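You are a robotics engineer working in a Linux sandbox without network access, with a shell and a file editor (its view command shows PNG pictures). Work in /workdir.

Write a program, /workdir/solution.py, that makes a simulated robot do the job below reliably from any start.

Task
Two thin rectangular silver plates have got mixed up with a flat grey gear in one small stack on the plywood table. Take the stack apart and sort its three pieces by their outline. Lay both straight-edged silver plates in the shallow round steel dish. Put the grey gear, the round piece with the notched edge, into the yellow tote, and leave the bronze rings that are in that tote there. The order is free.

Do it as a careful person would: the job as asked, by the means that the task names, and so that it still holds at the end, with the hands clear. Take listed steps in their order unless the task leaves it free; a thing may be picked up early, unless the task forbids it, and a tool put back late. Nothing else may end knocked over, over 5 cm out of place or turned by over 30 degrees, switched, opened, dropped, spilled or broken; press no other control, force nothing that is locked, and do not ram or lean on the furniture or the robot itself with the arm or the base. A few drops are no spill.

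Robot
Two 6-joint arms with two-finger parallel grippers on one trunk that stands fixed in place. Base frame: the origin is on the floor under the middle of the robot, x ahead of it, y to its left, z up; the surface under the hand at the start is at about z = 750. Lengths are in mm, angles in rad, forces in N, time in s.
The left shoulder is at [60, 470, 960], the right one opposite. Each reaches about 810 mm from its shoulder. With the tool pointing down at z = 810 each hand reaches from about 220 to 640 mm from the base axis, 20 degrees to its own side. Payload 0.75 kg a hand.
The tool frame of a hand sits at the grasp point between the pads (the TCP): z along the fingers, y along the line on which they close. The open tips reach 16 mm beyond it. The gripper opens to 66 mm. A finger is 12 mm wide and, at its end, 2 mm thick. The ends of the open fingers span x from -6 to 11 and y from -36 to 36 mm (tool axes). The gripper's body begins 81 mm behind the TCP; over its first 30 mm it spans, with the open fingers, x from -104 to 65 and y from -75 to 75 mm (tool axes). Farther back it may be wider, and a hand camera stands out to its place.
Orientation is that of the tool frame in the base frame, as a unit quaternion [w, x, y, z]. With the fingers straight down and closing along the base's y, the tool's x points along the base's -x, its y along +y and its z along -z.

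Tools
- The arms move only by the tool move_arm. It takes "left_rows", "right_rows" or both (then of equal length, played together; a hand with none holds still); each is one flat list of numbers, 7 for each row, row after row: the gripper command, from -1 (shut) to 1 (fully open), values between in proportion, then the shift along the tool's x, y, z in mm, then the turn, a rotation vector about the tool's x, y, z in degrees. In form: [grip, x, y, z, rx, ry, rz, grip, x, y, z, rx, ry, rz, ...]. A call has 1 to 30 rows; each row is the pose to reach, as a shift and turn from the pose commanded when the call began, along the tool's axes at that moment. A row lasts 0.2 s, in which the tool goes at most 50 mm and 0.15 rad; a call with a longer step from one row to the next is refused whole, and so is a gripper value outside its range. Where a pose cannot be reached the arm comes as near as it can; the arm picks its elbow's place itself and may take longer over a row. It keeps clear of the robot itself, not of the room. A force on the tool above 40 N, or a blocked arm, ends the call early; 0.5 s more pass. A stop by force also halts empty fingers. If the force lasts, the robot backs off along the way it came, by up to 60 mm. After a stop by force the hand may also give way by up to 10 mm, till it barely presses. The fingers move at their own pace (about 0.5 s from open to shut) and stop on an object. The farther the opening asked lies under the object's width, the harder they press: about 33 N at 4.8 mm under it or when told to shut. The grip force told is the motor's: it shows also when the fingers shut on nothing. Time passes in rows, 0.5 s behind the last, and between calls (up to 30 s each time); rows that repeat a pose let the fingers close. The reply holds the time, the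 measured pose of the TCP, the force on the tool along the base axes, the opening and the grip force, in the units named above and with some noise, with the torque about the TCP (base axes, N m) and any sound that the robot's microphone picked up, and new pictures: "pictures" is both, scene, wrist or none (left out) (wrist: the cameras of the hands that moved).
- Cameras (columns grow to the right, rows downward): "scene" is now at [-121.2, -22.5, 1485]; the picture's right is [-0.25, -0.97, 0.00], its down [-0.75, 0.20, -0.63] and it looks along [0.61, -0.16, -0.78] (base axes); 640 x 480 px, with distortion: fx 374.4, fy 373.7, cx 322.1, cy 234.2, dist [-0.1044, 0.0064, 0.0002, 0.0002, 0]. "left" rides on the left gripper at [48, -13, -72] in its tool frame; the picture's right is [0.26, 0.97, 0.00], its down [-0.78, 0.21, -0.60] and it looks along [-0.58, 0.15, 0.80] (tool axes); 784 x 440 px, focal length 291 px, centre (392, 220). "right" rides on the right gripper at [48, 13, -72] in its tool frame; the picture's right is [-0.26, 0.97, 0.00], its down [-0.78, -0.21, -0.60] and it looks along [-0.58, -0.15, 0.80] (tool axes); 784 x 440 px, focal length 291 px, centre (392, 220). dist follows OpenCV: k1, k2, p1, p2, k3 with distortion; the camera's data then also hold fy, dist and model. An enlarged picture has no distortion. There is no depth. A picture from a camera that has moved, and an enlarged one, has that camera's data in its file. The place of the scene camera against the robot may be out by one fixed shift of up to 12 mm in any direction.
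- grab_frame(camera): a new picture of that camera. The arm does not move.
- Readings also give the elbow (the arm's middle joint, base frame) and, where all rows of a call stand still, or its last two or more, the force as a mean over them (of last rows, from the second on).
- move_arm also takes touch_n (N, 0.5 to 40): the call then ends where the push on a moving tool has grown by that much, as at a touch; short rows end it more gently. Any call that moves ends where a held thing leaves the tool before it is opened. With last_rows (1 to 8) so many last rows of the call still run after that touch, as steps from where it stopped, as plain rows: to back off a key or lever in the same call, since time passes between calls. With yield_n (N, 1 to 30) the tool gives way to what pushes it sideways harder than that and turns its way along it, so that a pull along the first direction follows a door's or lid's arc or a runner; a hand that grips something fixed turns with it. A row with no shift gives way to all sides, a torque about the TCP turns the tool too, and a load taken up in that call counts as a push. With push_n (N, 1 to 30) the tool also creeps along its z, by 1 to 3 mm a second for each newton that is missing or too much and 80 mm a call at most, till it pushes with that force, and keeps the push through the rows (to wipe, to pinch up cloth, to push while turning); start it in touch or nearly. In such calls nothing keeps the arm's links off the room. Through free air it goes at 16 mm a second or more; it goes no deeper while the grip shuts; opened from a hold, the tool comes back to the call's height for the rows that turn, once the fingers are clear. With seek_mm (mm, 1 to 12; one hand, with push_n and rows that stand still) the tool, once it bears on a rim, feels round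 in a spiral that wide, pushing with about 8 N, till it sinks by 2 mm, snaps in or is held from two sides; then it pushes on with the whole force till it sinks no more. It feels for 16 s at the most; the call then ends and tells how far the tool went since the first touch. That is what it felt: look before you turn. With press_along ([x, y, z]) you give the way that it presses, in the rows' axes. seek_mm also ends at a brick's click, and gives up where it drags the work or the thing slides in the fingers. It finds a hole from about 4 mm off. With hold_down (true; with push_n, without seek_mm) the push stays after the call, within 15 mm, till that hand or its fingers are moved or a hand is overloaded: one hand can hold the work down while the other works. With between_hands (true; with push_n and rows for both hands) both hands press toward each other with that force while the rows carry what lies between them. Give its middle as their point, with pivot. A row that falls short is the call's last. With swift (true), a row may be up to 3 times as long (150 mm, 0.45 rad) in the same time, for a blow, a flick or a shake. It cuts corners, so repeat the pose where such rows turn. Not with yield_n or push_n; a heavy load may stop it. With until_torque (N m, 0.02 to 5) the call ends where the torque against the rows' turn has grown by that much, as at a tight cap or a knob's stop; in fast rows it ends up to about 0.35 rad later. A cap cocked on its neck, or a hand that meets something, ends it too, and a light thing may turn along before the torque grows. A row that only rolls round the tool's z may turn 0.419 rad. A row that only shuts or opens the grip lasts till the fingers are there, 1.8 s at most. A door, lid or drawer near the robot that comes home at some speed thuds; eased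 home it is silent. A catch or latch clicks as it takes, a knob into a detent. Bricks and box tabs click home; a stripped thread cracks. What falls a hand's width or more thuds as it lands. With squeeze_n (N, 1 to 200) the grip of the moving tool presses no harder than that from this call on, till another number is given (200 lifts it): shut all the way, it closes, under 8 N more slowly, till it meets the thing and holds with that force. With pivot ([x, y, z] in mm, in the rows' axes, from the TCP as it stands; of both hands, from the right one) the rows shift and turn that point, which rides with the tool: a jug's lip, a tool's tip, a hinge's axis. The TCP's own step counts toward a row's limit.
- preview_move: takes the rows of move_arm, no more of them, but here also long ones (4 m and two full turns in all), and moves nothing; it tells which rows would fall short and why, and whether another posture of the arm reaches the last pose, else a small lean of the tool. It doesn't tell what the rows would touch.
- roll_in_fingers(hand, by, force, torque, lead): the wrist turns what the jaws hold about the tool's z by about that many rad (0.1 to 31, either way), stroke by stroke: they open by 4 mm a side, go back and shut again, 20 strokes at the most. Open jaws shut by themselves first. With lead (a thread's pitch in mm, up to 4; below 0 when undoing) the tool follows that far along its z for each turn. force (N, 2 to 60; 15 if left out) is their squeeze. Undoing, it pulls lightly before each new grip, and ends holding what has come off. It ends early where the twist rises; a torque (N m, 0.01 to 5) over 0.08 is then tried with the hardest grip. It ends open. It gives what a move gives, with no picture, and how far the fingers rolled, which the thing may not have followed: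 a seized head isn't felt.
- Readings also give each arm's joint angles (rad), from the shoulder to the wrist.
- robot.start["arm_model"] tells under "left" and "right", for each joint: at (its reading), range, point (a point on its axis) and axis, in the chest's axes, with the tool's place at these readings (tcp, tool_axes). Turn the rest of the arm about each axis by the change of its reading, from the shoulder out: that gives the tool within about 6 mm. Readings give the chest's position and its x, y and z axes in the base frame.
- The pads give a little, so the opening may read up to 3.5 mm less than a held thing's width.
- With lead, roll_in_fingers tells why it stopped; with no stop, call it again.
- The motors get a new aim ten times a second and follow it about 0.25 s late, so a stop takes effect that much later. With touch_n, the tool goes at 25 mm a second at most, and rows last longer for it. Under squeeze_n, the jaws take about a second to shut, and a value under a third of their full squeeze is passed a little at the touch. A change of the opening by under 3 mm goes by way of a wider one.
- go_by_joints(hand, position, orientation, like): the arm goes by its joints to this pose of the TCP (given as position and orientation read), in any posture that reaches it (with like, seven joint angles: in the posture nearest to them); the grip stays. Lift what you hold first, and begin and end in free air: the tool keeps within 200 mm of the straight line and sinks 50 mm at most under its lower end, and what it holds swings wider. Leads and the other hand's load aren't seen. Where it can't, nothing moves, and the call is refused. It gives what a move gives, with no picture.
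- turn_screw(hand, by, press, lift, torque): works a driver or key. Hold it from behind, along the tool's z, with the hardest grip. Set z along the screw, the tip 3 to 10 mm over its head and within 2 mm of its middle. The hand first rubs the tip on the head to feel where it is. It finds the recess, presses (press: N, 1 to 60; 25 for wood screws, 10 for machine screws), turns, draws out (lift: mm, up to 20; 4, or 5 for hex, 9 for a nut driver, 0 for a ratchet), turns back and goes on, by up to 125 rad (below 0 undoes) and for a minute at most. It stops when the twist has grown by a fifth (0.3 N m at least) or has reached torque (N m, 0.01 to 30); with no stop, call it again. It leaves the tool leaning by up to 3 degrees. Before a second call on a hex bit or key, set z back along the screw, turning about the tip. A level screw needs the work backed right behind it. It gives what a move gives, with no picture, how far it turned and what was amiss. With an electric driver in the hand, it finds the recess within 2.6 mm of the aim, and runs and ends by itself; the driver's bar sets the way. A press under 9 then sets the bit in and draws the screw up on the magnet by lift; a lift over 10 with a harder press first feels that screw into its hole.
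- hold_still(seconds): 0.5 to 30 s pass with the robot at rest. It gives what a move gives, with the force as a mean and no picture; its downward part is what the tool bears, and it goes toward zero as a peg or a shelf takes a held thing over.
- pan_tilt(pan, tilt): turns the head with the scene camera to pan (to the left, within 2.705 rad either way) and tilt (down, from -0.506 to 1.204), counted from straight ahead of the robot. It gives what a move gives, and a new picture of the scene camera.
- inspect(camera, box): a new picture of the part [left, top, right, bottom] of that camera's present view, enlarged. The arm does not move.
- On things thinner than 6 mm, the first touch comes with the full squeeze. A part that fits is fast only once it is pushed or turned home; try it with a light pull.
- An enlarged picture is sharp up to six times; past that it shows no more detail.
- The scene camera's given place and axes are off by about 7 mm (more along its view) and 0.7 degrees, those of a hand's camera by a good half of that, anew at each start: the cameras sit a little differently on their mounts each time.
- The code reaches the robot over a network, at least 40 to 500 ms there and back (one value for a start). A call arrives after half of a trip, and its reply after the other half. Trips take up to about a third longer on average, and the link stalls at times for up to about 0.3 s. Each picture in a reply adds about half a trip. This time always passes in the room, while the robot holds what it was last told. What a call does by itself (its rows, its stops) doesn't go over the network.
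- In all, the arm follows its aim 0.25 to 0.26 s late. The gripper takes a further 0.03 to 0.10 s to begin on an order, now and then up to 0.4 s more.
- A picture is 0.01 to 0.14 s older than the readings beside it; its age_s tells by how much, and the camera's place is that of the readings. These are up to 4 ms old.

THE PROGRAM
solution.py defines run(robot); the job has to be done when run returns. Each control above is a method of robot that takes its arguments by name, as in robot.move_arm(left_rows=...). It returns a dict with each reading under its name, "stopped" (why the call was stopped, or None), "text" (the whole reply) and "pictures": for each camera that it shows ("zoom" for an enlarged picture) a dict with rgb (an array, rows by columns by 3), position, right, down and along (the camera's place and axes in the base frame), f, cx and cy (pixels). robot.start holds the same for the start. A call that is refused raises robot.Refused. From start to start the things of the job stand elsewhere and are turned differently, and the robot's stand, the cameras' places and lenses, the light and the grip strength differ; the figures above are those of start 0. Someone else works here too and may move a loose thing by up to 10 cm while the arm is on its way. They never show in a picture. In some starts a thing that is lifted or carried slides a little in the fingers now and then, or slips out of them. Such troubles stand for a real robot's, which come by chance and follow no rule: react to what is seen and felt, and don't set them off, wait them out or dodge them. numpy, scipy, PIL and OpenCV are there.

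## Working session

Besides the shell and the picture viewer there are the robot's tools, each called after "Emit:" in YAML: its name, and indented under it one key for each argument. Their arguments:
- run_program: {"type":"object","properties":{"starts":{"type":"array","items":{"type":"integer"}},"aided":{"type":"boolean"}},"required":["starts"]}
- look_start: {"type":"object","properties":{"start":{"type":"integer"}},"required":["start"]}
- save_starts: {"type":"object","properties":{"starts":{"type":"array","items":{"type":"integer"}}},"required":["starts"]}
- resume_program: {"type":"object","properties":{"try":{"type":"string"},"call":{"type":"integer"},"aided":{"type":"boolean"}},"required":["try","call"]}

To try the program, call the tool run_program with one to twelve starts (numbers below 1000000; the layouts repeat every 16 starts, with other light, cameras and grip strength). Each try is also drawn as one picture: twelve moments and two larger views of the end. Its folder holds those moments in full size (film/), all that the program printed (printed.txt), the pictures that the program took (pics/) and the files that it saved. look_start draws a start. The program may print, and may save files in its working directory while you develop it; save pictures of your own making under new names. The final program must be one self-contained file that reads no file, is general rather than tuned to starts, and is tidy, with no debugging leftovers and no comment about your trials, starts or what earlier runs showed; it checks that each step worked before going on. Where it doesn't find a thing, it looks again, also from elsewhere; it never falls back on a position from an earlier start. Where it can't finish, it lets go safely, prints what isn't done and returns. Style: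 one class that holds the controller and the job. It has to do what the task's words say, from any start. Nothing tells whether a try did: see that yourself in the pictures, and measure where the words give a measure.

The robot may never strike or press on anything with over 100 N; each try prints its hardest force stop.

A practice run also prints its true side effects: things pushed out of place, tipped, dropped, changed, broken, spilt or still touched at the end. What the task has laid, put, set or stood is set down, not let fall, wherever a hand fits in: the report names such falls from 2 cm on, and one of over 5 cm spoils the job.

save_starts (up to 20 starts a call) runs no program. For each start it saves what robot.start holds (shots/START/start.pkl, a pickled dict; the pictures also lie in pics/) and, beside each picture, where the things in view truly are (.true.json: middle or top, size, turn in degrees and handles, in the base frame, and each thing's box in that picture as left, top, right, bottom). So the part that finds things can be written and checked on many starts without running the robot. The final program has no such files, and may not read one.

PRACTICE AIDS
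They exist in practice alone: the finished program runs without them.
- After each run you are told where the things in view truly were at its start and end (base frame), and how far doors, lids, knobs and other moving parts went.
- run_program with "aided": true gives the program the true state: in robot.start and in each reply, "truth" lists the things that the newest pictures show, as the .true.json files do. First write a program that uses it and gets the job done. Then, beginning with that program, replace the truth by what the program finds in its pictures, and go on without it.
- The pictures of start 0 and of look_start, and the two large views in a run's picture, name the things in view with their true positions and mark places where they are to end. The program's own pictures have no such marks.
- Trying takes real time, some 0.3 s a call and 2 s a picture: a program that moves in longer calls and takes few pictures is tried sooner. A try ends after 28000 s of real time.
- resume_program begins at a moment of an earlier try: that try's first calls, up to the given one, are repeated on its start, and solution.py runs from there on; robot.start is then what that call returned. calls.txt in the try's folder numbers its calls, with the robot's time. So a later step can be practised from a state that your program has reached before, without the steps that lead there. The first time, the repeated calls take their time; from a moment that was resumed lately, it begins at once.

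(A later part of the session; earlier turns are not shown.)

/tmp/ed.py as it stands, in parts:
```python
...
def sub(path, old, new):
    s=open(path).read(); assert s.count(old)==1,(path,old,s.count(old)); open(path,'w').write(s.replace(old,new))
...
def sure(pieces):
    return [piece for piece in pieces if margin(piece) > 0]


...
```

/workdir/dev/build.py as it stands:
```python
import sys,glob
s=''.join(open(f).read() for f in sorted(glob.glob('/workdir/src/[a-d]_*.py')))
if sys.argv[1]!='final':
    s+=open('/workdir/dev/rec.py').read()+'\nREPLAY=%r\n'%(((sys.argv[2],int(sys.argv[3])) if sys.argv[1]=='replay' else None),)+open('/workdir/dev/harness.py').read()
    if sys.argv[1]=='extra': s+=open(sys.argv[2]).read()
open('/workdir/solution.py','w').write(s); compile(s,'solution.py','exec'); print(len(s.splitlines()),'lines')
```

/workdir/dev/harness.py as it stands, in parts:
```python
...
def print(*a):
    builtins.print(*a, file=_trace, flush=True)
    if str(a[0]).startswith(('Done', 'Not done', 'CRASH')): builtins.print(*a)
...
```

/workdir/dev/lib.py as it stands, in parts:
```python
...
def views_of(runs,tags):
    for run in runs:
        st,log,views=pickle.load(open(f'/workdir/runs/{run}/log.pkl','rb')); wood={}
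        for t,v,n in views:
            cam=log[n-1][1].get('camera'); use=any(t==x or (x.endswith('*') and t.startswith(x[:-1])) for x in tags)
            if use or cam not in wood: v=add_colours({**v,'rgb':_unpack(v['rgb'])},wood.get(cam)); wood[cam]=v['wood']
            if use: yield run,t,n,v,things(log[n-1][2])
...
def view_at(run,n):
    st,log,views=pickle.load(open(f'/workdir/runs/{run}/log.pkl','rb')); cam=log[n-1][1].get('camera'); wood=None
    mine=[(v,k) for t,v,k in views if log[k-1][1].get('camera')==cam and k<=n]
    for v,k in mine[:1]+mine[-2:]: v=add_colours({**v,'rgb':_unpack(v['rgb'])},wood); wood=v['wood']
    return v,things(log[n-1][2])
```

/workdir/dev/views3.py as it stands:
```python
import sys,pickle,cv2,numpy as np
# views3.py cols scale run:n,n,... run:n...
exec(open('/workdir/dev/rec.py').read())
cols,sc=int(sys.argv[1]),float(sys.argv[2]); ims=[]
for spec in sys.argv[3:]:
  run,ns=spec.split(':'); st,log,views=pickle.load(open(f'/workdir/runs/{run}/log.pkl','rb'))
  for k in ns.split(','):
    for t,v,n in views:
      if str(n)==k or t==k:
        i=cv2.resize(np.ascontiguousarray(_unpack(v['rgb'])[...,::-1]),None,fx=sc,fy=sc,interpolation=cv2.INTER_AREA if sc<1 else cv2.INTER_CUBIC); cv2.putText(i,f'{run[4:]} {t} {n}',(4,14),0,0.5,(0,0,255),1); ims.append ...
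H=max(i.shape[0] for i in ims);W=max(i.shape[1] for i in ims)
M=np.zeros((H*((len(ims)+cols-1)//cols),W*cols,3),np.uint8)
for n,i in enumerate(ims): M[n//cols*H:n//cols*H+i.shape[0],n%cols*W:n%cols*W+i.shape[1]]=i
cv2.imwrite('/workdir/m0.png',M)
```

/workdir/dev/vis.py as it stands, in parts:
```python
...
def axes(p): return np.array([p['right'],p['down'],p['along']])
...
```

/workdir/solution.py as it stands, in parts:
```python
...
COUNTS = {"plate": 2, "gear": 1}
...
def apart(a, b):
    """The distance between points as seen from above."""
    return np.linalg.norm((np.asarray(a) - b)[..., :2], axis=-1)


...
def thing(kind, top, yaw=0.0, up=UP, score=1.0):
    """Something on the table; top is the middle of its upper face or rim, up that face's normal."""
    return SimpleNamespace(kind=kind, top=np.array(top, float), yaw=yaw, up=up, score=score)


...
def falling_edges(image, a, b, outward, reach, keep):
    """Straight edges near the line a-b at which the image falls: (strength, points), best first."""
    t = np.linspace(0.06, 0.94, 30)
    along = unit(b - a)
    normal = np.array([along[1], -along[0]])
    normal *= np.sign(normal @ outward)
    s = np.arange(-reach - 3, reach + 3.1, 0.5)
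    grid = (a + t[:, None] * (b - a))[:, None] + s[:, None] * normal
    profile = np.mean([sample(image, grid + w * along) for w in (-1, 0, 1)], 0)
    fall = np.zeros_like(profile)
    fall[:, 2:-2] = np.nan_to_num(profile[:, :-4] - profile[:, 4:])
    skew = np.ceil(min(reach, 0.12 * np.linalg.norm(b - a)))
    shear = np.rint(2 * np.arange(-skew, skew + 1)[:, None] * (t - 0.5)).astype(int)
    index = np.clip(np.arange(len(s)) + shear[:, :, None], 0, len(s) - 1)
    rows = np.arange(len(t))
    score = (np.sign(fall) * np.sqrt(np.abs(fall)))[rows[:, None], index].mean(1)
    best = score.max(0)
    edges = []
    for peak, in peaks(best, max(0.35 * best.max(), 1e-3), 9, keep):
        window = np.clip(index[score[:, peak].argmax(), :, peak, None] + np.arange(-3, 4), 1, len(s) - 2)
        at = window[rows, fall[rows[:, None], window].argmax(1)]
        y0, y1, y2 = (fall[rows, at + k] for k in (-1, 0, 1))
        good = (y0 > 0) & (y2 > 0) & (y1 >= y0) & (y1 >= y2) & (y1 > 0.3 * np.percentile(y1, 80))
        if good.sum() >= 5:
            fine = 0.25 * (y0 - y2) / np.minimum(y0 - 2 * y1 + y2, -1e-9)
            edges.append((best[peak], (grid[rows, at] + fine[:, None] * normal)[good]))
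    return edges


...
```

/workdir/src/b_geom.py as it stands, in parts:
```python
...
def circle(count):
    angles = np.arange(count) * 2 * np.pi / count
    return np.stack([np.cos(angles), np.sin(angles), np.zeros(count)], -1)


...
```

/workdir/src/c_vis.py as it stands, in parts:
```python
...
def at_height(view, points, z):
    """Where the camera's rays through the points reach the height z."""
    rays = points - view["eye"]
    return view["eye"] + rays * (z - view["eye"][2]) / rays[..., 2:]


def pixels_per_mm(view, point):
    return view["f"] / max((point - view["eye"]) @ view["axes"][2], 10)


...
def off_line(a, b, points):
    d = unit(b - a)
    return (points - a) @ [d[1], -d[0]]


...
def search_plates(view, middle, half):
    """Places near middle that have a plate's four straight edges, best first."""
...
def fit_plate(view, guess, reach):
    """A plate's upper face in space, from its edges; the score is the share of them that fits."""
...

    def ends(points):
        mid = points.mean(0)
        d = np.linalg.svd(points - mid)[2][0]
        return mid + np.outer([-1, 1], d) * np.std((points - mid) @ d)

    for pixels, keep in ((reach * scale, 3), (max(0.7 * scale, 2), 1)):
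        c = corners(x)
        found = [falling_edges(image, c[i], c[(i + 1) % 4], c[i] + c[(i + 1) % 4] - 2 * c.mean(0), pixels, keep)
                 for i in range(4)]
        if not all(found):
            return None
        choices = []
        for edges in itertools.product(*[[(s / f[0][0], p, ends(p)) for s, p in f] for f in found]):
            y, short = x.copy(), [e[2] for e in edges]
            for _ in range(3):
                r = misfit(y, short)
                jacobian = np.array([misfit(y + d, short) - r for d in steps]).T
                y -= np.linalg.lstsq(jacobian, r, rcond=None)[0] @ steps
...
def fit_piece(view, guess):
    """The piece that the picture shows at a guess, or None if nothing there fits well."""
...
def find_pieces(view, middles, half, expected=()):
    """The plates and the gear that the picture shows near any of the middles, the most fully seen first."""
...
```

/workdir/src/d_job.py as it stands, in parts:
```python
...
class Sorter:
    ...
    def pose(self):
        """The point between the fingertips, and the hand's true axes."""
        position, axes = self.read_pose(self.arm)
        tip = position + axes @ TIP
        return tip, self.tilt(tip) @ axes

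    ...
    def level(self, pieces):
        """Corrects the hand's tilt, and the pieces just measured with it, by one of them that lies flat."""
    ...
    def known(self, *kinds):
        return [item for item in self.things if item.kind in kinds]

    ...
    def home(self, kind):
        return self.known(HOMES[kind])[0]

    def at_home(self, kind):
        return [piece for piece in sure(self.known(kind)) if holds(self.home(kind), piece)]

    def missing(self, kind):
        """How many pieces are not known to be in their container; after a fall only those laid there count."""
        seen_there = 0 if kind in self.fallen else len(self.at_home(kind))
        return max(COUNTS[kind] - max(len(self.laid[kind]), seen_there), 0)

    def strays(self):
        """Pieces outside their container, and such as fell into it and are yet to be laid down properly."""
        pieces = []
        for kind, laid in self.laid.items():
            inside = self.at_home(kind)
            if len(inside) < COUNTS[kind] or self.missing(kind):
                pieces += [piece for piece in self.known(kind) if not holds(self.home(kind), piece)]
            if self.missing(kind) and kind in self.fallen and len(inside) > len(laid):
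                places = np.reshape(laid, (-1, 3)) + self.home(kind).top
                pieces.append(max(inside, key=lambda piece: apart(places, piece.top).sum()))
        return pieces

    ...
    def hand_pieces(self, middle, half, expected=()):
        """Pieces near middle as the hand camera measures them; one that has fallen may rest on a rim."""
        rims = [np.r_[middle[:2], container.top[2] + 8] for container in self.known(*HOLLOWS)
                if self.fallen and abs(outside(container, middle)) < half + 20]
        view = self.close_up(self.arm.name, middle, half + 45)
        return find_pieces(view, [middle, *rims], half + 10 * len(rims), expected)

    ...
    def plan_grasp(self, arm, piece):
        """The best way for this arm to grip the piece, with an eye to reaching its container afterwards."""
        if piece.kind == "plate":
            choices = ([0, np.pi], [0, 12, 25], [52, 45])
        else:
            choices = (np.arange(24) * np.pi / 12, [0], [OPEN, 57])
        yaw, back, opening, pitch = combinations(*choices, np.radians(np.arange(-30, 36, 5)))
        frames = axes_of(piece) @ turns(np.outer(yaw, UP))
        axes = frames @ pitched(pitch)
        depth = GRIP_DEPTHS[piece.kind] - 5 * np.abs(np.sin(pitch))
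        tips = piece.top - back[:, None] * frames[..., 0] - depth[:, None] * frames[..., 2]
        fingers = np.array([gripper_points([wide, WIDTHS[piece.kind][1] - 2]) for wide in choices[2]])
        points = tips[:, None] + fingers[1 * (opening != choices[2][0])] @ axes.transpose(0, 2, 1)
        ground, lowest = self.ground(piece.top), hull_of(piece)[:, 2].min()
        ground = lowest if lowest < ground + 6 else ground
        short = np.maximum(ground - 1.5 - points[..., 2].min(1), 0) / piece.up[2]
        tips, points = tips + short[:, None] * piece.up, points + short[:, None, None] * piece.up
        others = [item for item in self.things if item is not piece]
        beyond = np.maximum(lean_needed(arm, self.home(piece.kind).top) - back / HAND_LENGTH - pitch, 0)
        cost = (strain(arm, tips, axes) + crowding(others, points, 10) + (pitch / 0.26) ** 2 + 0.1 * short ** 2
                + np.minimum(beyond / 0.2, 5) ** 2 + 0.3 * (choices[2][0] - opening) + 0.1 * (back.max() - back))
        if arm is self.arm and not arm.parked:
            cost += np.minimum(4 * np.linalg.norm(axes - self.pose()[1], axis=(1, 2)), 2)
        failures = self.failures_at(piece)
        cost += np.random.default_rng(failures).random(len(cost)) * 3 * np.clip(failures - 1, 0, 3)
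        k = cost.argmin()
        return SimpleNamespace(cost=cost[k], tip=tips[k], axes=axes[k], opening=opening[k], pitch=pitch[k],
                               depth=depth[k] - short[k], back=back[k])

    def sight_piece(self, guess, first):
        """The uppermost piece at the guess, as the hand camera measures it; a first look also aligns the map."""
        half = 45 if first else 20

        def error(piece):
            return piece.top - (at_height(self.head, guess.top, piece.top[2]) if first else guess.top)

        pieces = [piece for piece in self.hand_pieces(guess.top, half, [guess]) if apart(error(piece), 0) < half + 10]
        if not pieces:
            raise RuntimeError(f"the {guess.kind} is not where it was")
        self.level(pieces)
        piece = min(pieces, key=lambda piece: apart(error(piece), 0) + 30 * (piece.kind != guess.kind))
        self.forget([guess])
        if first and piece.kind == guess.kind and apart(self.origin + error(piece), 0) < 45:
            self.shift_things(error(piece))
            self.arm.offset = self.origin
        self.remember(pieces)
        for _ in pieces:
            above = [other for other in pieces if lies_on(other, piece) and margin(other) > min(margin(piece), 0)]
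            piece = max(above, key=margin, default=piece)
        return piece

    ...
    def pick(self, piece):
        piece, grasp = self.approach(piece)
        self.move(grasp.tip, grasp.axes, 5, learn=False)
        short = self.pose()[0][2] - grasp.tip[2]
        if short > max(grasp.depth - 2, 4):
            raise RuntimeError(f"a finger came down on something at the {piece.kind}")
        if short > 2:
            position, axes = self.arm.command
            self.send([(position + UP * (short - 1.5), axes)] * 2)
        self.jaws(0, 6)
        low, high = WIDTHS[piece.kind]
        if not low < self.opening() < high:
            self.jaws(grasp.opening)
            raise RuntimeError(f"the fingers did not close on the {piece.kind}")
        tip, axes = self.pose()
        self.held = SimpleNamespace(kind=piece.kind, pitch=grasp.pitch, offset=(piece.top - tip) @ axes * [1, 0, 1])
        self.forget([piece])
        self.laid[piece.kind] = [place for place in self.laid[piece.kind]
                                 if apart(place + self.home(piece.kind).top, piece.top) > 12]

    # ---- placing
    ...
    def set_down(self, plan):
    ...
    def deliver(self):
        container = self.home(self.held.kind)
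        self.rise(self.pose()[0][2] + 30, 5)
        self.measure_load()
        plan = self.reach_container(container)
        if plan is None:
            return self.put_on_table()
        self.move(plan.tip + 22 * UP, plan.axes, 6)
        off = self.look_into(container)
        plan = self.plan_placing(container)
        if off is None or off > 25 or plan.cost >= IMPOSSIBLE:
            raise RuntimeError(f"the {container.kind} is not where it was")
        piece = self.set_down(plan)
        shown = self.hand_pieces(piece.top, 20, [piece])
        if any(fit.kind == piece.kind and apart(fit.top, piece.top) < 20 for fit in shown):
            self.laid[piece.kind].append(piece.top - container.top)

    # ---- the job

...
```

View /workdir/m0.png

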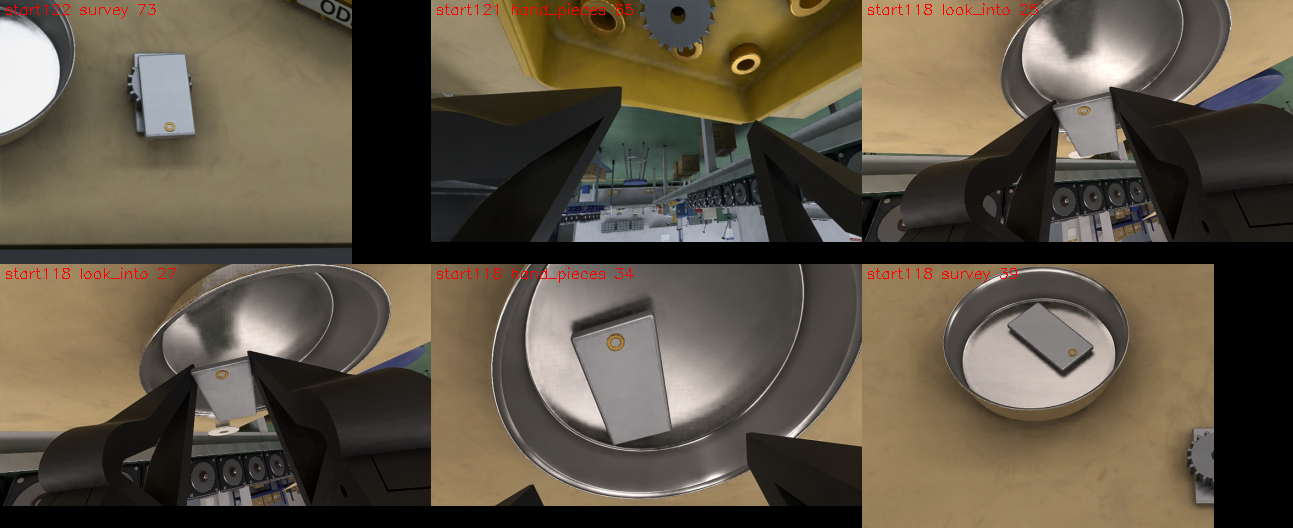

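```bash
cd /workdir; cat > dev/t18.py <<'EOF'
exec(open('/workdir/dev/lib.py').read())
v,_=view_at('015_start122',73)
mid=np.array([345.,-51,764])
for g in search_plates(v,mid,45):
    f=fit_plate(v,g,5)
    print(g.top,np.degrees(g.yaw),round(g.score,2),'->',None if f is None else (f.top,round(np.degrees(f.yaw)),f.up*100,round(f.score,2)))
print(v['eye'],pixels_per_mm(v,mid))
# statistics on scene fits of plates
import collections
for run,t,n,v,T in views_of([os.path.basename(r) for r in sorted(glob.glob('/workdir/runs/015_*'))],['survey']):
    if n>11: continue
    c=at_height(v,v['eye']+v['axes'][2]*100+0,764)
    c=at_height(v,v['eye']+np.r_[(np.array(v['rgb'].shape[1::-1])/2-v['centre'])/v['f'],1]@v['axes'],764)
    if c[0]>370 or abs(c[1])>115: continue
    for g in search_plates(v,c,45)[:1]:
        f=fit_plate(v,g,5)
        print(run,n,g.top,round(g.score,2),'->',None if f is None else (f.top,round(np.degrees(np.arccos(f.up[2]))),round(f.score,2)))
EOF
python3 dev/t18.py
```

```text
[341.8 -55.8 764. ] 3.0 0.99 -> None
[359.4 -40.6 764. ] 90.0 0.31 -> None
[-119.    -0.1 1484.2] 2.4971753445132143
015_start112 9 [293.1 -49.5 764. ] 1.0 -> (array([289.9, -49.1, 768.9]), 2, np.float64(1.0))
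015_start113 9 [284.1  51.5 764. ] 0.99 -> (array([288.3,  51.9, 756.3]), 2, np.float64(0.99))
015_start114 9 [319.9  55.  764. ] 1.0 -> (array([317. ,  54.9, 767.7]), 1, np.float64(1.0))
015_start115 9 [298.7  41.8 764. ] 1.0 -> (array([301.7,  42.1, 758.5]), 1, np.float64(1.0))
015_start116 9 [285.6  51.8 764. ] 1.0 -> (array([284.5,  51.6, 765.8]), 1, np.float64(1.0))
015_start117 9 [292.   41.6 764. ] 0.99 -> (array([292.2,  41.2, 764.1]), 2, np.float64(1.0))
015_start118 9 [340.3 -59.4 764. ] 1.0 -> (array([336. , -59. , 771.3]), 1, np.float64(1.0))
015_start119 9 [305.4 -47.7 764. ] 1.0 -> (array([300.5, -47.2, 771.9]), 2, np.float64(1.0))
015_start120 9 [298.8  41.9 764. ] 1.0 -> (array([294. ,  41.4, 771.9]), 2, np.float64(0.95))
015_start121 9 [289.5 101.9 764. ] 1.0 -> (array([285.1, 101. , 771.7]), 2, np.float64(0.99))
015_start122 9 [353.9 -51.5 764. ] 1.0 -> (array([353. , -51.2, 765.5]), 1, np.float64(0.95))
015_start123 9 [304.9  -3.7 764. ] 1.0 -> (array([305.2,  -4. , 762.8]), 1, np.float64(1.0))
```

```bash
cd /workdir; cat > dev/t18.py <<'EOF'
exec(open('/workdir/dev/lib.py').read())
v,_=view_at('015_start122',73)
mid=np.array([345.,-51,764])
g=search_plates(v,mid,45)[0]
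fe=falling_edges; im=cv2.resize(np.ascontiguousarray(v['rgb'][...,::-1]),None,fx=4,fy=4,interpolation=cv2.INTER_CUBIC); k=[0]
def falling_edges(image,a,b,o,reach,keep):
    r=fe(image,a,b,o,reach,keep); print(keep,a,b,[(round(s,3),len(p),round(float(np.mean(off_line(a,b,p))),1)) for s,p in r])
    if keep==1: cv2.line(im,tuple(np.rint(a*4+1.5).astype(int)),tuple(np.rint(b*4+1.5).astype(int)),(0,0,255),1)
    else:
        for s,p in r:
            for q in p: cv2.circle(im,tuple(np.rint(q*4+1.5).astype(int)),1,(0,255,0),-1)
    return r
fit_plate(v,g,5)
g2=cv2.resize(np.clip(v['grey']*400,0,255).astype(np.uint8),None,fx=4,fy=4,interpolation=cv2.INTER_CUBIC)
cv2.imwrite('m0.png',np.hstack([im[320:1060,860:1500],np.dstack([g2]*3)[320:1060,860:1500]]))
EOF
python3 dev/t18.py
```

```text
3 [252.2 100.4] [266.1 244.6] [(np.float32(0.453), 30, -1.0)]
3 [266.1 244.6] [354.5 240.4] [(np.float32(0.448), 30, -3.4)]
3 [354.5 240.4] [336.4  96.6] [(np.float32(0.502), 30, 0.7)]
3 [336.4  96.6] [252.2 100.4] [(np.float32(0.444), 26, -2.7), (np.float32(0.331), 28, 1.8)]
1 [251.4 102.4] [265.4 248.1] [(np.float32(0.453), 30, -0.0)]
1 [265.4 248.1] [354.2 243.8] [(np.float32(0.448), 30, -0.0)]
1 [354.2 243.8] [336.   98.5] [(np.float32(0.503), 30, -0.0)]
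1 [336.   98.5] [251.4 102.4] []
```

View /workdir/m0.png

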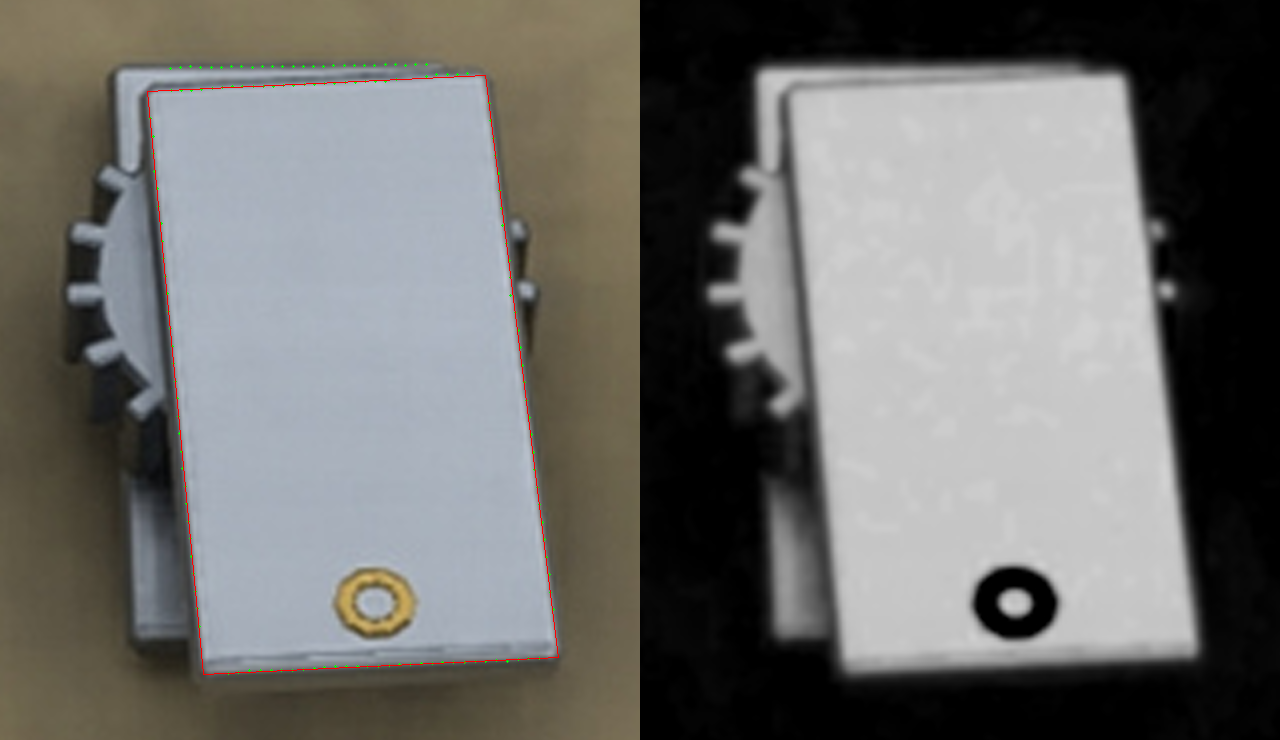

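```bash
cd /workdir; cat > /tmp/ed3.py <<'EOF'
exec(open('/tmp/ed.py').read().split("sub(A,")[0])
sub(C,'''1e-3), 9, keep):''','''1e-3), 9, keep + 1):''')
sub(C,'''[good]))
    return edges
''','''[good]))
    return edges[:keep]
''')
sub(D,'''        """How many pieces are not known to be in their container; after a fall only those laid there count."""
        seen_there = 0 if kind in self.fallen else len(self.at_home(kind))
        return max(COUNTS[kind] - max(len(self.laid[kind]), seen_there), 0)
''','''        """How many pieces have not been seen in their container; after a fall only those laid there count."""
        there = max(len(self.at_home(kind)), len(sure(self.laid[kind])))
        return max(COUNTS[kind] - (min(there, len(self.laid[kind])) if kind in self.fallen else there), 0)
''')
sub(D,'''                places = np.reshape(laid, (-1, 3)) + self.home(kind).top
''','''                places = np.reshape([piece.top for piece in laid], (-1, 3)) + self.home(kind).top
''')
sub(D,'''        self.laid[piece.kind] = [place for place in self.laid[piece.kind]
                                 if apart(place + self.home(piece.kind).top, piece.top) > 12]
''','''        place = piece.top - self.home(piece.kind).top
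        self.laid[piece.kind] = [other for other in self.laid[piece.kind] if apart(other.top, place) > 12]
''')
sub(D,'''        piece = self.set_down(plan)
        shown = self.hand_pieces(piece.top, 20, [piece])
        if any(fit.kind == piece.kind and apart(fit.top, piece.top) < 20 for fit in shown):
            self.laid[piece.kind].append(piece.top - container.top)
''','''        piece = self.set_down(plan)
        self.withdraw()
        shown = any(fit.kind == piece.kind and apart(fit.top, piece.top) < 20
                    for fit in self.hand_pieces(piece.top, 20, [thing(piece.kind, piece.top, piece.yaw)]))
        self.laid[piece.kind].append(thing(piece.kind, piece.top - container.top, score=float(shown)))
''')
sub(D,'''        self.withdraw()
''','')
sub(D,'''        pieces = [piece for piece in self.hand_pieces(guess.top, half, [guess]) if apart(error(piece), 0) < half + 10]
        if not pieces:
            raise RuntimeError(f"the {guess.kind} is not where it was")
        self.level(pieces)
        piece = min(pieces, key=lambda piece: apart(error(piece), 0) + 30 * (piece.kind != guess.kind))
''','''        def is_neighbour(piece):
            return any(apart(piece.top, other.top) < apart(piece.top, guess.top) - 15 for other in self.known(piece.kind))

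        pieces = [piece for piece in self.hand_pieces(guess.top, half, [guess]) if apart(error(piece), 0) < half + 10]
        matches = [piece for piece in pieces if not is_neighbour(piece)]
        if not matches:
            raise RuntimeError(f"the {guess.kind} is not where it was")
        self.level(pieces)
        piece = min(matches, key=lambda piece: apart(error(piece), 0) + 30 * (piece.kind != guess.kind))
''')
sub(D,'''np.minimum(beyond / 0.2, 5) ** 2''','''np.minimum(beyond / 0.15, 5) ** 2''')
EOF
python3 /tmp/ed3.py; sed -i 's/return any(apart(piece.top, other.top) < apart(piece.top, guess.top) - 15 for other in self.known(piece.kind))/nearer = apart(piece.top, guess.top) - 15\n            return any(apart(piece.top, other.top) < nearer for other in self.known(piece.kind))/' src/d_job.py; python3 dev/build.py final; awk 'length>120' solution.py; python3 dev/t18.py | tail -1; grep -a "" runs/015_start122/trace.txt | sed -n '/ 199.4 #103 sight/,/not where/p' | sed 's/  */ /g' | cut -c1-200; python3 dev/views3.py 2 0.6 015_start122:108,110
```

```text
1262 lines
1 [336.   98.5] [251.4 102.4] [(np.float32(0.332), 28, -0.1)]
 199.4 #103 sight_piece [<plate [344.1 72.7 771.5] y168 t0 s1.00>, True] -> <plate [349. 77.8 765.8] y165 t0 s1.00> droop [-2.5 -0.4 -0. ] all [<gear [346.8 -46.3 764. ] y0 t0 s0.76>, <plate [338.7 -4
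 199.4 #104 track_neighbours [<plate [349. 77.8 765.8] y165 t0 s1.00>] -> None 
 199.4 #104 plan_grasp [left, <plate [349. 77.8 765.8] y165 t0 s1.00>] -> <plan c2.5 [324.8 84.1 759.8] y-15 t5 opening=52.00 back=25.00 pitch=-0.09> 
 204.8 #105 move [[328.4 83.2 802.6], A, 8] -> None err [-0.6 -1.1 -0.3] F [1.2, -2.0, 5.4] o 51.6
 204.8 #106 hand_pieces [[349. 77.8 765.8], 20, [<plate [349. 77.8 765.8] y165 t0 s1.00>]] -> [<plate [348.3 76.9 766.2] y165 t0 s1.00>] 
 204.8 #106 sight_piece [<plate [349. 77.8 765.8] y165 t0 s1.00>, False] -> <plate [348.4 76.7 766.3] y165 t0 s1.00> droop [-2.5 -0.7 -0. ] all [<gear [346.8 -46.3 764. ] y0 t0 s0.76>, <plate [338.7 -
 204.8 #106 plan_grasp [left, <plate [348.4 76.7 766.3] y165 t0 s1.00>] -> <plan c2.7 [324.2 83.1 760.2] y-15 t5 opening=52.00 back=25.00 pitch=-0.09> 
 207.6 #107 move [[325.9 82.7 780.2], A, 8] -> None err [ 0. 1.1 -0.8] F [-2.0, 4.5, 5.2] o 51.6
 207.6 #108 hand_pieces [[348.4 76.7 766.3], 20, [<plate [348.4 76.7 766.3] y165 t0 s1.00>]] -> [<plate [348.4 76.1 766.5] y165 t0 s0.99>] 
 207.6 #108 sight_piece [<plate [348.4 76.7 766.3] y165 t0 s1.00>, False] -> <plate [348.3 76. 766.5] y165 t0 s0.99> droop [-2.7 -0.9 -0. ] all [<gear [346.8 -46.3 764. ] y0 t0 s0.76>, <plate [338.7 -
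 207.6 #108 plan_grasp [left, <plate [348.3 76. 766.5] y165 t0 s0.99>] -> <plan c2.7 [336.8 79.1 760.4] y-15 t5 opening=52.00 back=12.00 pitch=-0.09> 
 210.9 #109 move [[340.4 78.2 803.3], A, 8] -> None err [-0. 0.7 -2.5] F [-0.7, 1.1, -7.6] o 51.6
 210.9 #110 hand_pieces [[348.3 76. 766.5], 20, [<plate [348.3 76. 766.5] y165 t0 s0.99>]] -> [] 
Trying again: the plate is not where it was
```

View /workdir/m0.png

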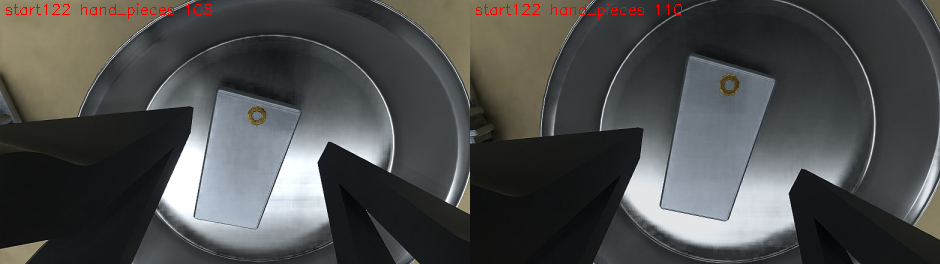

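```bash
cd /workdir; cat > dev/t19.py <<'EOF'
exec(open('/workdir/dev/lib.py').read())
fe=falling_edges
for run,n,top,yaw in [('015_start122',110,[348.3,76,766.5],165),('015_start122',234,[356.7,113.4,770],-12),('015_start122',276,[357.5,117.3,771.5],169),('015_start118',34,[458.6,91.8,775],47)]:
    v,_=view_at(run,n); g=thing('plate',top,np.radians(yaw))
    print(n,[(p.top,round(p.score,2)) for p in find_pieces(v,[g.top],20,[g])])
    def falling_edges(image,a,b,o,reach,keep):
        r=fe(image,a,b,o,reach,keep); print('   ',keep,a,b,[(round(float(s),3),len(p),round(float(np.mean(off_line(a,b,p))),1)) for s,p in r]); return r
    f=fit_plate(v,g,5); print('  ',f and (f.top,f.score)); falling_edges=fe
EOF
python3 dev/t19.py
```

```text
110 []
    3 [361.8  89.5] [313.5 343.8] [(0.427, 30, 3.8)]
    3 [313.5 343.8] [425.1 366.3] [(0.387, 30, -0.2)]
    3 [425.1 366.3] [506.1 131.2] [(0.416, 30, -3.2)]
    3 [506.1 131.2] [361.8  89.5] []
   None
234 [(array([357.9, 115.1, 766.7]), np.float64(0.82))]
    3 [517.9 295.4] [464.2 136.1] [(0.324, 30, -3.3)]
    3 [464.2 136.1] [365.8 183.3] [(0.367, 30, -5.9), (0.253, 29, -0.3), (0.226, 28, -12.1)]
    3 [365.8 183.3] [445.  334.2] [(0.421, 30, 5.2)]
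    3 [445.  334.2] [517.9 295.4] [(0.281, 22, 4.9), (0.18, 9, 2.4), (0.16, 11, -12.5)]
    1 [517.6 290.7] [469.4 134.4] [(0.325, 30, -0.0)]
    1 [469.4 134.4] [371.7 179.1] [(0.257, 30, -0.0)]
    1 [371.7 179.1] [445.2 327.3] [(0.425, 30, 0.0)]
    1 [445.2 327.3] [517.6 290.7] [(0.287, 23, -0.2)]
   (array([357.9, 115.1, 766.7]), np.float64(0.825))
276 []
    3 [356.5  68.2] [314.2 279. ] [(0.399, 30, 10.4), (0.157, 11, -11.0)]
    3 [314.2 279. ] [405.2 299.9] [(0.356, 29, 0.0)]
    3 [405.2 299.9] [468.8 102.6] [(0.365, 29, -6.1)]
    3 [468.8 102.6] [356.5  68.2] []
   None
34 [(array([458.8,  90.1, 770.8]), np.float64(0.99))]
    3 [444.5 313.2] [411.3 110.6] [(0.321, 30, 6.0), (0.205, 29, 10.4)]
    3 [411.3 110.6] [265.2 156.9] [(0.162, 29, -13.8), (0.143, 26, -17.2), (0.065, 15, 1.8)]
    3 [265.2 156.9] [340.3 341. ] [(0.315, 29, -1.8)]
    3 [340.3 341. ] [444.5 313.2] [(0.415, 30, 13.4), (0.195, 18, -16.1)]
    1 [435.6 302.3] [404.5  99.5] [(0.328, 30, -0.0)]
    1 [404.5  99.5] [259.  143.1] [(0.165, 30, 0.0)]
    1 [259.  143.1] [332.2 328.5] [(0.347, 30, 0.0)]
    1 [332.2 328.5] [435.6 302.3] [(0.426, 30, -0.0)]
   (array([458.8,  90.1, 770.8]), np.float64(0.9916666666666667))
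```

```bash
cd /workdir; cp src/c_vis.py /tmp/c_old.py; cat > /tmp/ed4.py <<'EOF'
exec(open('/tmp/ed.py').read().split("sub(A,")[0])
sub(C,'''        found = [falling_edges(image, c[i], c[(i + 1) % 4], c[i] + c[(i + 1) % 4] - 2 * c.mean(0), pixels, keep)
                 for i in range(4)]
''','''        sides = [(a, b, a + b - 2 * c.mean(0), pixels, keep) for a, b in zip(c, np.roll(c, -1, 0))]
        found = [falling_edges(image, *side) or falling_edges(-image, *side) for side in sides]
''')
sub(D,'''            cost += np.minimum(4 * np.linalg.norm(axes - self.pose()[1], axis=(1, 2)), 2)
''','''            tip, now = self.pose()
            aside = np.linalg.norm(np.cross(tips - tip, axes[..., 2]), axis=-1)
            cost += np.minimum(4 * np.linalg.norm(axes - now, axis=(1, 2)) + aside / 20, 2)
''')
EOF
python3 /tmp/ed4.py; python3 dev/t19.py | grep -v '^    [13]'; cat > dev/t20.py <<'EOF'
exec(open('/workdir/dev/lib.py').read())
from multiprocessing import Pool
old={**globals()}; exec(open('/tmp/c_old.py').read(),old)
def job(run):
    out=[]
    for run,t,n,v,T in views_of([run],['survey','look_into','hand_pieces']):
        if n>130: break
        c=at_height(v,v['eye']+np.r_[(np.array(v['rgb'].shape[1::-1])/2-v['centre'])/v['f'],1]@v['axes'],768)
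        if not np.isfinite(c).all() or apart(c,[450,0,0])>500: continue
        for g in search_plates(v,c,60):
            a,b=old['fit_piece'](v,g),fit_piece(v,g)
            if (a is None)!=(b is None) or (a and abs(a.score-b.score)>0.05): out.append(f"{run} {t} {n} {g.top} {g.score:.2f} old {a and round(a.score,2)} new {b and (b.top,round(b.score,2))}")
    return out
with Pool(4) as p:
    for o in p.imap(job,[os.path.basename(r) for r in sorted(glob.glob('/workdir/runs/015_*'))]):
        for l in o: print(l)
EOF
nproc; time python3 dev/t20.py
```

```text
110 [(array([349.6,  76.7, 765.9]), np.float64(1.0))]
   (array([349.6,  76.7, 765.9]), np.float64(1.0))
234 [(array([357.9, 115.1, 766.7]), np.float64(0.82))]
   (array([357.9, 115.1, 766.7]), np.float64(0.825))
276 [(array([361.4, 119.7, 765.8]), np.float64(0.99))]
   (array([361.4, 119.7, 765.8]), np.float64(0.9916666666666667))
34 [(array([458.8,  90.1, 770.8]), np.float64(0.99))]
   (array([458.8,  90.1, 770.8]), np.float64(0.9916666666666667))
2
015_start114 hand_pieces 102 [466.8 250.8 768. ] 0.48 old None new (array([459.7, 252.2, 781.8]), np.float64(0.63))
015_start117 hand_pieces 101 [302.2 153.7 768. ] 0.47 old None new (array([308.5, 155.7, 754.4]), np.float64(0.57))
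015_start122 hand_pieces 110 [347.8  76.8 768. ] 0.48 old None new (array([349.6,  76.7, 765.9]), np.float64(1.0))
real	1m41.444s
user	3m8.723s
sys	0m0.602s
```

```bash
cd /workdir; python3 dev/build.py extra dev/chaos.py
```

```text
1386 lines
```

Emit:
run_program:
  starts: [2,3,6,8,12,9,10,13]
  aided: true

```text
start 2: the program ran to its end; ended at 711 s after 340 calls; force stops 0; side effects: spur part was dropped, not set down; lot plate was let fall 5 cm into its place; spur gear was let fall 5 cm into its place; picture: runs/016_start2/film.png
truly, at the start (base frame, mm): lot plate middle [340.0, 50.0, 769.0], turned 0.0 degrees; steel parts dish middle [448.0, 232.0, 771.0], turned 58.0 degrees; spur gear middle [340.0, 50.0, 761.0], turned 0.0 degrees; odd parts tote middle [576.0, -73.0, 775.0], turned 114.0 degrees; lot plate middle [340.0, 50.0, 752.0], turned 0.0 degrees; bronze bush middle [513.0, -67.0, 760.0], turned 99.0 degrees; bronze bush middle [536.0, -124.0, 760.0], turned 137.0 degrees; bronze bush middle [562.0, -41.0, 760.0], turned 108.0 degrees; bronze bush middle [590.0, -105.0, 760.0], turned 91.0 degrees; bronze bush middle [612.0, -19.0, 760.0], turned 101.0 degrees; bronze bush middle [641.0, -76.0, 760.0], turned 134.0 degrees; coil bobbin middle [600.0, 280.0, 768.0], turned 0.0 degrees
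truly, at the end (base frame, mm): lot plate middle [429.0, 208.0, 766.0], turned -41.0 degrees; steel parts dish middle [448.0, 232.0, 771.0], turned 58.0 degrees; spur gear middle [496.0, -72.0, 768.0], turned 49.0 degrees; odd parts tote middle [576.0, -73.0, 775.0], turned 114.0 degrees; lot plate middle [457.0, 240.0, 766.0], turned -44.0 degrees
Not done: 1 plate not seen laid in the dish; 1 gear not seen laid in the tote

start 3: the program ran to its end; ended at 859 s after 347 calls; force stops 0; side effects: spur gear was let fall 5 cm into its place; picture: runs/016_start3/film.png
truly, at the start (base frame, mm): lot plate middle [290.0, 50.0, 769.0], turned 0.0 degrees; steel parts dish middle [353.0, 234.0, 771.0], turned -40.0 degrees; spur gear middle [290.0, 50.0, 761.0], turned 0.0 degrees; odd parts tote middle [560.0, -20.0, 775.0], turned 144.0 degrees; lot plate middle [290.0, 50.0, 752.0], turned 0.0 degrees; coil bobbin middle [550.0, 280.0, 768.0], turned 0.0 degrees; bronze bush middle [503.0, -47.0, 760.0], turned 129.0 degrees; bronze bush middle [563.0, 45.0, 760.0], turned 131.0 degrees; bronze bush middle [531.0, 1.0, 760.0], turned 139.0 degrees; bronze bush middle [551.0, -84.0, 760.0], turned 168.0 degrees; bronze bush middle [618.0, 10.0, 760.0], turned 164.0 degrees; bronze bush middle [588.0, -40.0, 760.0], turned 121.0 degrees
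truly, at the end (base frame, mm): lot plate middle [341.0, 209.0, 766.0], turned -12.0 degrees; steel parts dish middle [353.0, 234.0, 771.0], turned -40.0 degrees; spur gear middle [496.0, -49.0, 767.0], turned 82.0 degrees; odd parts tote middle [540.0, -52.0, 775.0], turned 150.0 degrees; lot plate middle [347.0, 212.0, 771.0], turned -14.0 degrees; coil bobbin middle [550.0, 280.0, 768.0], turned 0.0 degrees
Not done: 1 plate not seen laid in the dish; 1 gear not seen laid in the tote

start 6: the program ran to its end; ended at 403 s after 255 calls; force stops 0; side effects: none; picture: runs/016_start6/film.png
truly, at the start (base frame, mm): lot plate middle [340.0, -50.0, 769.0], turned 0.0 degrees; steel parts dish middle [440.0, 95.0, 771.0], turned 123.0 degrees; spur gear middle [340.0, -50.0, 761.0], turned 0.0 degrees; odd parts tote middle [442.0, -244.0, 775.0], turned -163.0 degrees; lot plate middle [340.0, -50.0, 752.0], turned 0.0 degrees; bronze bush middle [392.0, -202.0, 760.0], turned -176.0 degrees; bronze bush middle [408.0, -254.0, 760.0], turned -169.0 degrees; bronze bush middle [453.0, -180.0, 760.0], turned -143.0 degrees; bronze bush middle [475.0, -234.0, 760.0], turned 174.0 degrees; bronze bush middle [429.0, -305.0, 760.0], turned -178.0 degrees; bronze bush middle [488.0, -290.0, 760.0], turned -139.0 degrees; coil bobbin middle [600.0, 180.0, 768.0], turned 0.0 degrees
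truly, at the end (base frame, mm): lot plate middle [426.0, 77.0, 766.0], turned -31.0 degrees; steel parts dish middle [442.0, 98.0, 771.0], turned 122.0 degrees; spur gear middle [436.0, -221.0, 760.0], turned 25.0 degrees; odd parts tote middle [442.0, -244.0, 775.0], turned -163.0 degrees; lot plate middle [454.0, 112.0, 766.0], turned -43.0 degrees; bronze bush middle [429.0, -305.0, 760.0], turned -178.0 degrees; bronze bush middle [408.0, -254.0, 760.0], turned -169.0 degrees; bronze bush middle [390.0, -202.0, 760.0], turned -174.0 degrees; bronze bush middle [488.0, -290.0, 760.0], turned -139.0 degrees; bronze bush middle [475.0, -234.0, 760.0], turned 174.0 degrees; bronze bush middle [463.0, -176.0, 760.0], turned -137.0 degrees
Done: all three pieces are sorted.

start 8: the program ran to its end; ended at 676 s after 306 calls; force stops 8, the hardest at 42 N; side effects: under tote was pushed out of place; under tote is still touched; picture: runs/016_start8/film.png
truly, at the start (base frame, mm): lot plate middle [290.0, 50.0, 769.0], turned 0.0 degrees; steel parts dish middle [415.0, 164.0, 771.0], turned 85.0 degrees; spur gear middle [290.0, 50.0, 761.0], turned 0.0 degrees; odd parts tote middle [565.0, -97.0, 775.0], turned -46.0 degrees; lot plate middle [290.0, 50.0, 752.0], turned 0.0 degrees; bronze bush middle [503.0, -116.0, 760.0], turned -26.0 degrees; bronze bush middle [541.0, -72.0, 760.0], turned -69.0 degrees; bronze bush middle [549.0, -160.0, 760.0], turned -60.0 degrees; bronze bush middle [585.0, -35.0, 760.0], turned -23.0 degrees; bronze bush middle [589.0, -123.0, 760.0], turned -52.0 degrees; bronze bush middle [626.0, -81.0, 760.0], turned -61.0 degrees; coil bobbin middle [550.0, 280.0, 768.0], turned 0.0 degrees
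truly, at the end (base frame, mm): lot plate middle [415.0, 142.0, 766.0], turned -7.0 degrees; steel parts dish middle [415.0, 164.0, 771.0], turned 85.0 degrees; spur gear middle [521.0, -180.0, 794.0], turned 69.0 degrees; odd parts tote middle [585.0, -182.0, 796.0], turned -45.0 degrees; lot plate middle [416.0, 180.0, 766.0], turned -4.0 degrees; bronze bush middle [525.0, -225.0, 792.0], turned -26.0 degrees; bronze bush middle [573.0, -247.0, 782.0], turned -58.0 degrees; bronze bush middle [609.0, -209.0, 776.0], turned -51.0 degrees; brake motor middle [842.0, -172.0, 849.0], turned 178.0 degrees; brake motor middle [840.0, -68.0, 849.0], turned -178.0 degrees; brake motor middle [839.0, -276.0, 849.0], turned 178.0 degrees; brake motor middle [837.0, 36.0, 849.0], turned 180.0 degrees; brake motor middle [838.0, -380.0, 849.0], turned 179.0 degrees; coil bobbin middle [550.0, 280.0, 768.0], turned 0.0 degrees
Not done: the hand is not clear; 1 gear not seen laid in the tote

start 12: the program ran to its end; ended at 368 s after 226 calls; force stops 0; side effects: none; picture: runs/016_start12/film.png
truly, at the start (base frame, mm): lot plate middle [340.0, 50.0, 769.0], turned 0.0 degrees; steel parts dish middle [516.0, 142.0, 771.0], turned 82.0 degrees; spur gear middle [340.0, 50.0, 761.0], turned 0.0 degrees; odd parts tote middle [452.0, -123.0, 775.0], turned -17.0 degrees; lot plate middle [340.0, 50.0, 752.0], turned 0.0 degrees; bronze bush middle [407.0, -170.0, 760.0], turned 3.0 degrees; bronze bush middle [419.0, -113.0, 760.0], turned -40.0 degrees; bronze bush middle [439.0, -59.0, 760.0], turned 7.0 degrees; bronze bush middle [470.0, -186.0, 760.0], turned -30.0 degrees; bronze bush middle [486.0, -133.0, 760.0], turned -23.0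 degrees; coil bobbin middle [600.0, 280.0, 768.0], turned 0.0 degrees; bronze bush middle [497.0, -79.0, 760.0], turned -32.0 degrees
truly, at the end (base frame, mm): lot plate middle [527.0, 167.0, 766.0], turned -18.0 degrees; steel parts dish middle [515.0, 143.0, 771.0], turned 80.0 degrees; spur gear middle [459.0, -99.0, 760.0], turned 18.0 degrees; odd parts tote middle [452.0, -123.0, 775.0], turned -17.0 degrees; lot plate middle [509.0, 121.0, 766.0], turned -14.0 degrees; bronze bush middle [407.0, -170.0, 760.0], turned 3.0 degrees; bronze bush middle [470.0, -186.0, 760.0], turned -30.0 degrees
Done: all three pieces are sorted.

start 9: the program ran to its end; ended at 706 s after 302 calls; force stops 0; side effects: none; picture: runs/016_start9/film.png
truly, at the start (base frame, mm): lot plate middle [290.0, 100.0, 769.0], turned 0.0 degrees; steel parts dish middle [574.0, 156.0, 771.0], turned -133.0 degrees; spur gear middle [290.0, 100.0, 761.0], turned 0.0 degrees; odd parts tote middle [446.0, -87.0, 775.0], turned 78.0 degrees; lot plate middle [290.0, 100.0, 752.0], turned 0.0 degrees; bronze bush middle [384.0, -105.0, 760.0], turned 102.0 degrees; bronze bush middle [399.0, -46.0, 760.0], turned 63.0 degrees; bronze bush middle [439.0, -121.0, 760.0], turned 55.0 degrees; bronze bush middle [454.0, -52.0, 760.0], turned 72.0 degrees; coil bobbin middle [550.0, 330.0, 768.0], turned 0.0 degrees; bronze bush middle [497.0, -128.0, 760.0], turned 98.0 degrees; bronze bush middle [507.0, -64.0, 760.0], turned 65.0 degrees
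truly, at the end (base frame, mm): lot plate middle [563.0, 175.0, 766.0], turned -6.0 degrees; steel parts dish middle [574.0, 156.0, 771.0], turned -133.0 degrees; spur gear middle [482.0, -95.0, 766.0], turned -28.0 degrees; odd parts tote middle [446.0, -86.0, 775.0], turned 78.0 degrees; lot plate middle [584.0, 175.0, 771.0], turned -9.0 degrees; coil bobbin middle [550.0, 330.0, 768.0], turned 0.0 degrees; bronze bush middle [384.0, -105.0, 760.0], turned 102.0 degrees
Not done: 1 plate not seen laid in the dish

start 10: the program ran to its end; ended at 715 s after 317 calls; force stops 0; side effects: none; picture: runs/016_start10/film.png
truly, at the start (base frame, mm): lot plate middle [340.0, -50.0, 769.0], turned 0.0 degrees; steel parts dish middle [351.0, 86.0, 771.0], turned 163.0 degrees; spur gear middle [340.0, -50.0, 761.0], turned 0.0 degrees; odd parts tote middle [482.0, -248.0, 775.0], turned -124.0 degrees; lot plate middle [340.0, -50.0, 752.0], turned 0.0 degrees; bronze bush middle [417.0, -247.0, 760.0], turned -137.0 degrees; bronze bush middle [450.0, -192.0, 760.0], turned -104.0 degrees; bronze bush middle [462.0, -277.0, 760.0], turned -129.0 degrees; bronze bush middle [501.0, -219.0, 760.0], turned -147.0 degrees; bronze bush middle [511.0, -304.0, 760.0], turned -139.0 degrees; bronze bush middle [547.0, -254.0, 760.0], turned -100.0 degrees; coil bobbin middle [600.0, 180.0, 768.0], turned 0.0 degrees
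truly, at the end (base frame, mm): lot plate middle [372.0, -6.0, 752.0], turned -10.0 degrees; steel parts dish middle [351.0, 86.0, 771.0], turned 163.0 degrees; spur gear middle [458.0, -198.0, 772.0], turned 30.0 degrees; odd parts tote middle [483.0, -246.0, 775.0], turned -124.0 degrees; lot plate middle [358.0, 64.0, 766.0], turned 13.0 degrees; bronze bush middle [417.0, -244.0, 760.0], turned -137.0 degrees; bronze bush middle [463.0, -275.0, 760.0], turned -130.0 degrees; bronze bush middle [511.0, -302.0, 760.0], turned -139.0 degrees; bronze bush middle [502.0, -218.0, 760.0], turned -147.0 degrees; bronze bush middle [547.0, -253.0, 760.0], turned -101.0 degrees
Not done: 1 plate not seen laid in the dish

start 13: the program ran to its end; ended at 513 s after 232 calls; force stops 0; side effects: lot plate was let fall 5 cm into its place; spur gear was let fall 3 cm into its place; lot plate was let fall 2 cm into its place; picture: runs/016_start13/film.png
truly, at the start (base frame, mm): lot plate middle [290.0, -50.0, 769.0], turned 0.0 degrees; steel parts dish middle [371.0, 108.0, 771.0], turned 90.0 degrees; spur gear middle [290.0, -50.0, 761.0], turned 0.0 degrees; odd parts tote middle [519.0, -139.0, 775.0], turned 110.0 degrees; lot plate middle [290.0, -50.0, 752.0], turned 0.0 degrees; coil bobbin middle [550.0, 180.0, 768.0], turned 0.0 degrees; bronze bush middle [457.0, -129.0, 760.0], turned 95.0 degrees; bronze bush middle [507.0, -106.0, 760.0], turned 104.0 degrees; bronze bush middle [559.0, -87.0, 760.0], turned 97.0 degrees; bronze bush middle [476.0, -187.0, 760.0], turned 134.0 degrees; bronze bush middle [531.0, -172.0, 760.0], turned 87.0 degrees; bronze bush middle [584.0, -147.0, 760.0], turned 130.0 degrees
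truly, at the end (base frame, mm): lot plate middle [366.0, 87.0, 766.0], turned -22.0 degrees; steel parts dish middle [371.0, 108.0, 771.0], turned 90.0 degrees; spur gear middle [407.0, -198.0, 772.0], turned 118.0 degrees; odd parts tote middle [519.0, -139.0, 775.0], turned 110.0 degrees; lot plate middle [287.0, 114.0, 768.0], turned 78.0 degrees; bronze bush middle [476.0, -187.0, 760.0], turned 134.0 degrees
Not done: 1 plate not seen laid in the dish; 1 gear not seen laid in the tote
```

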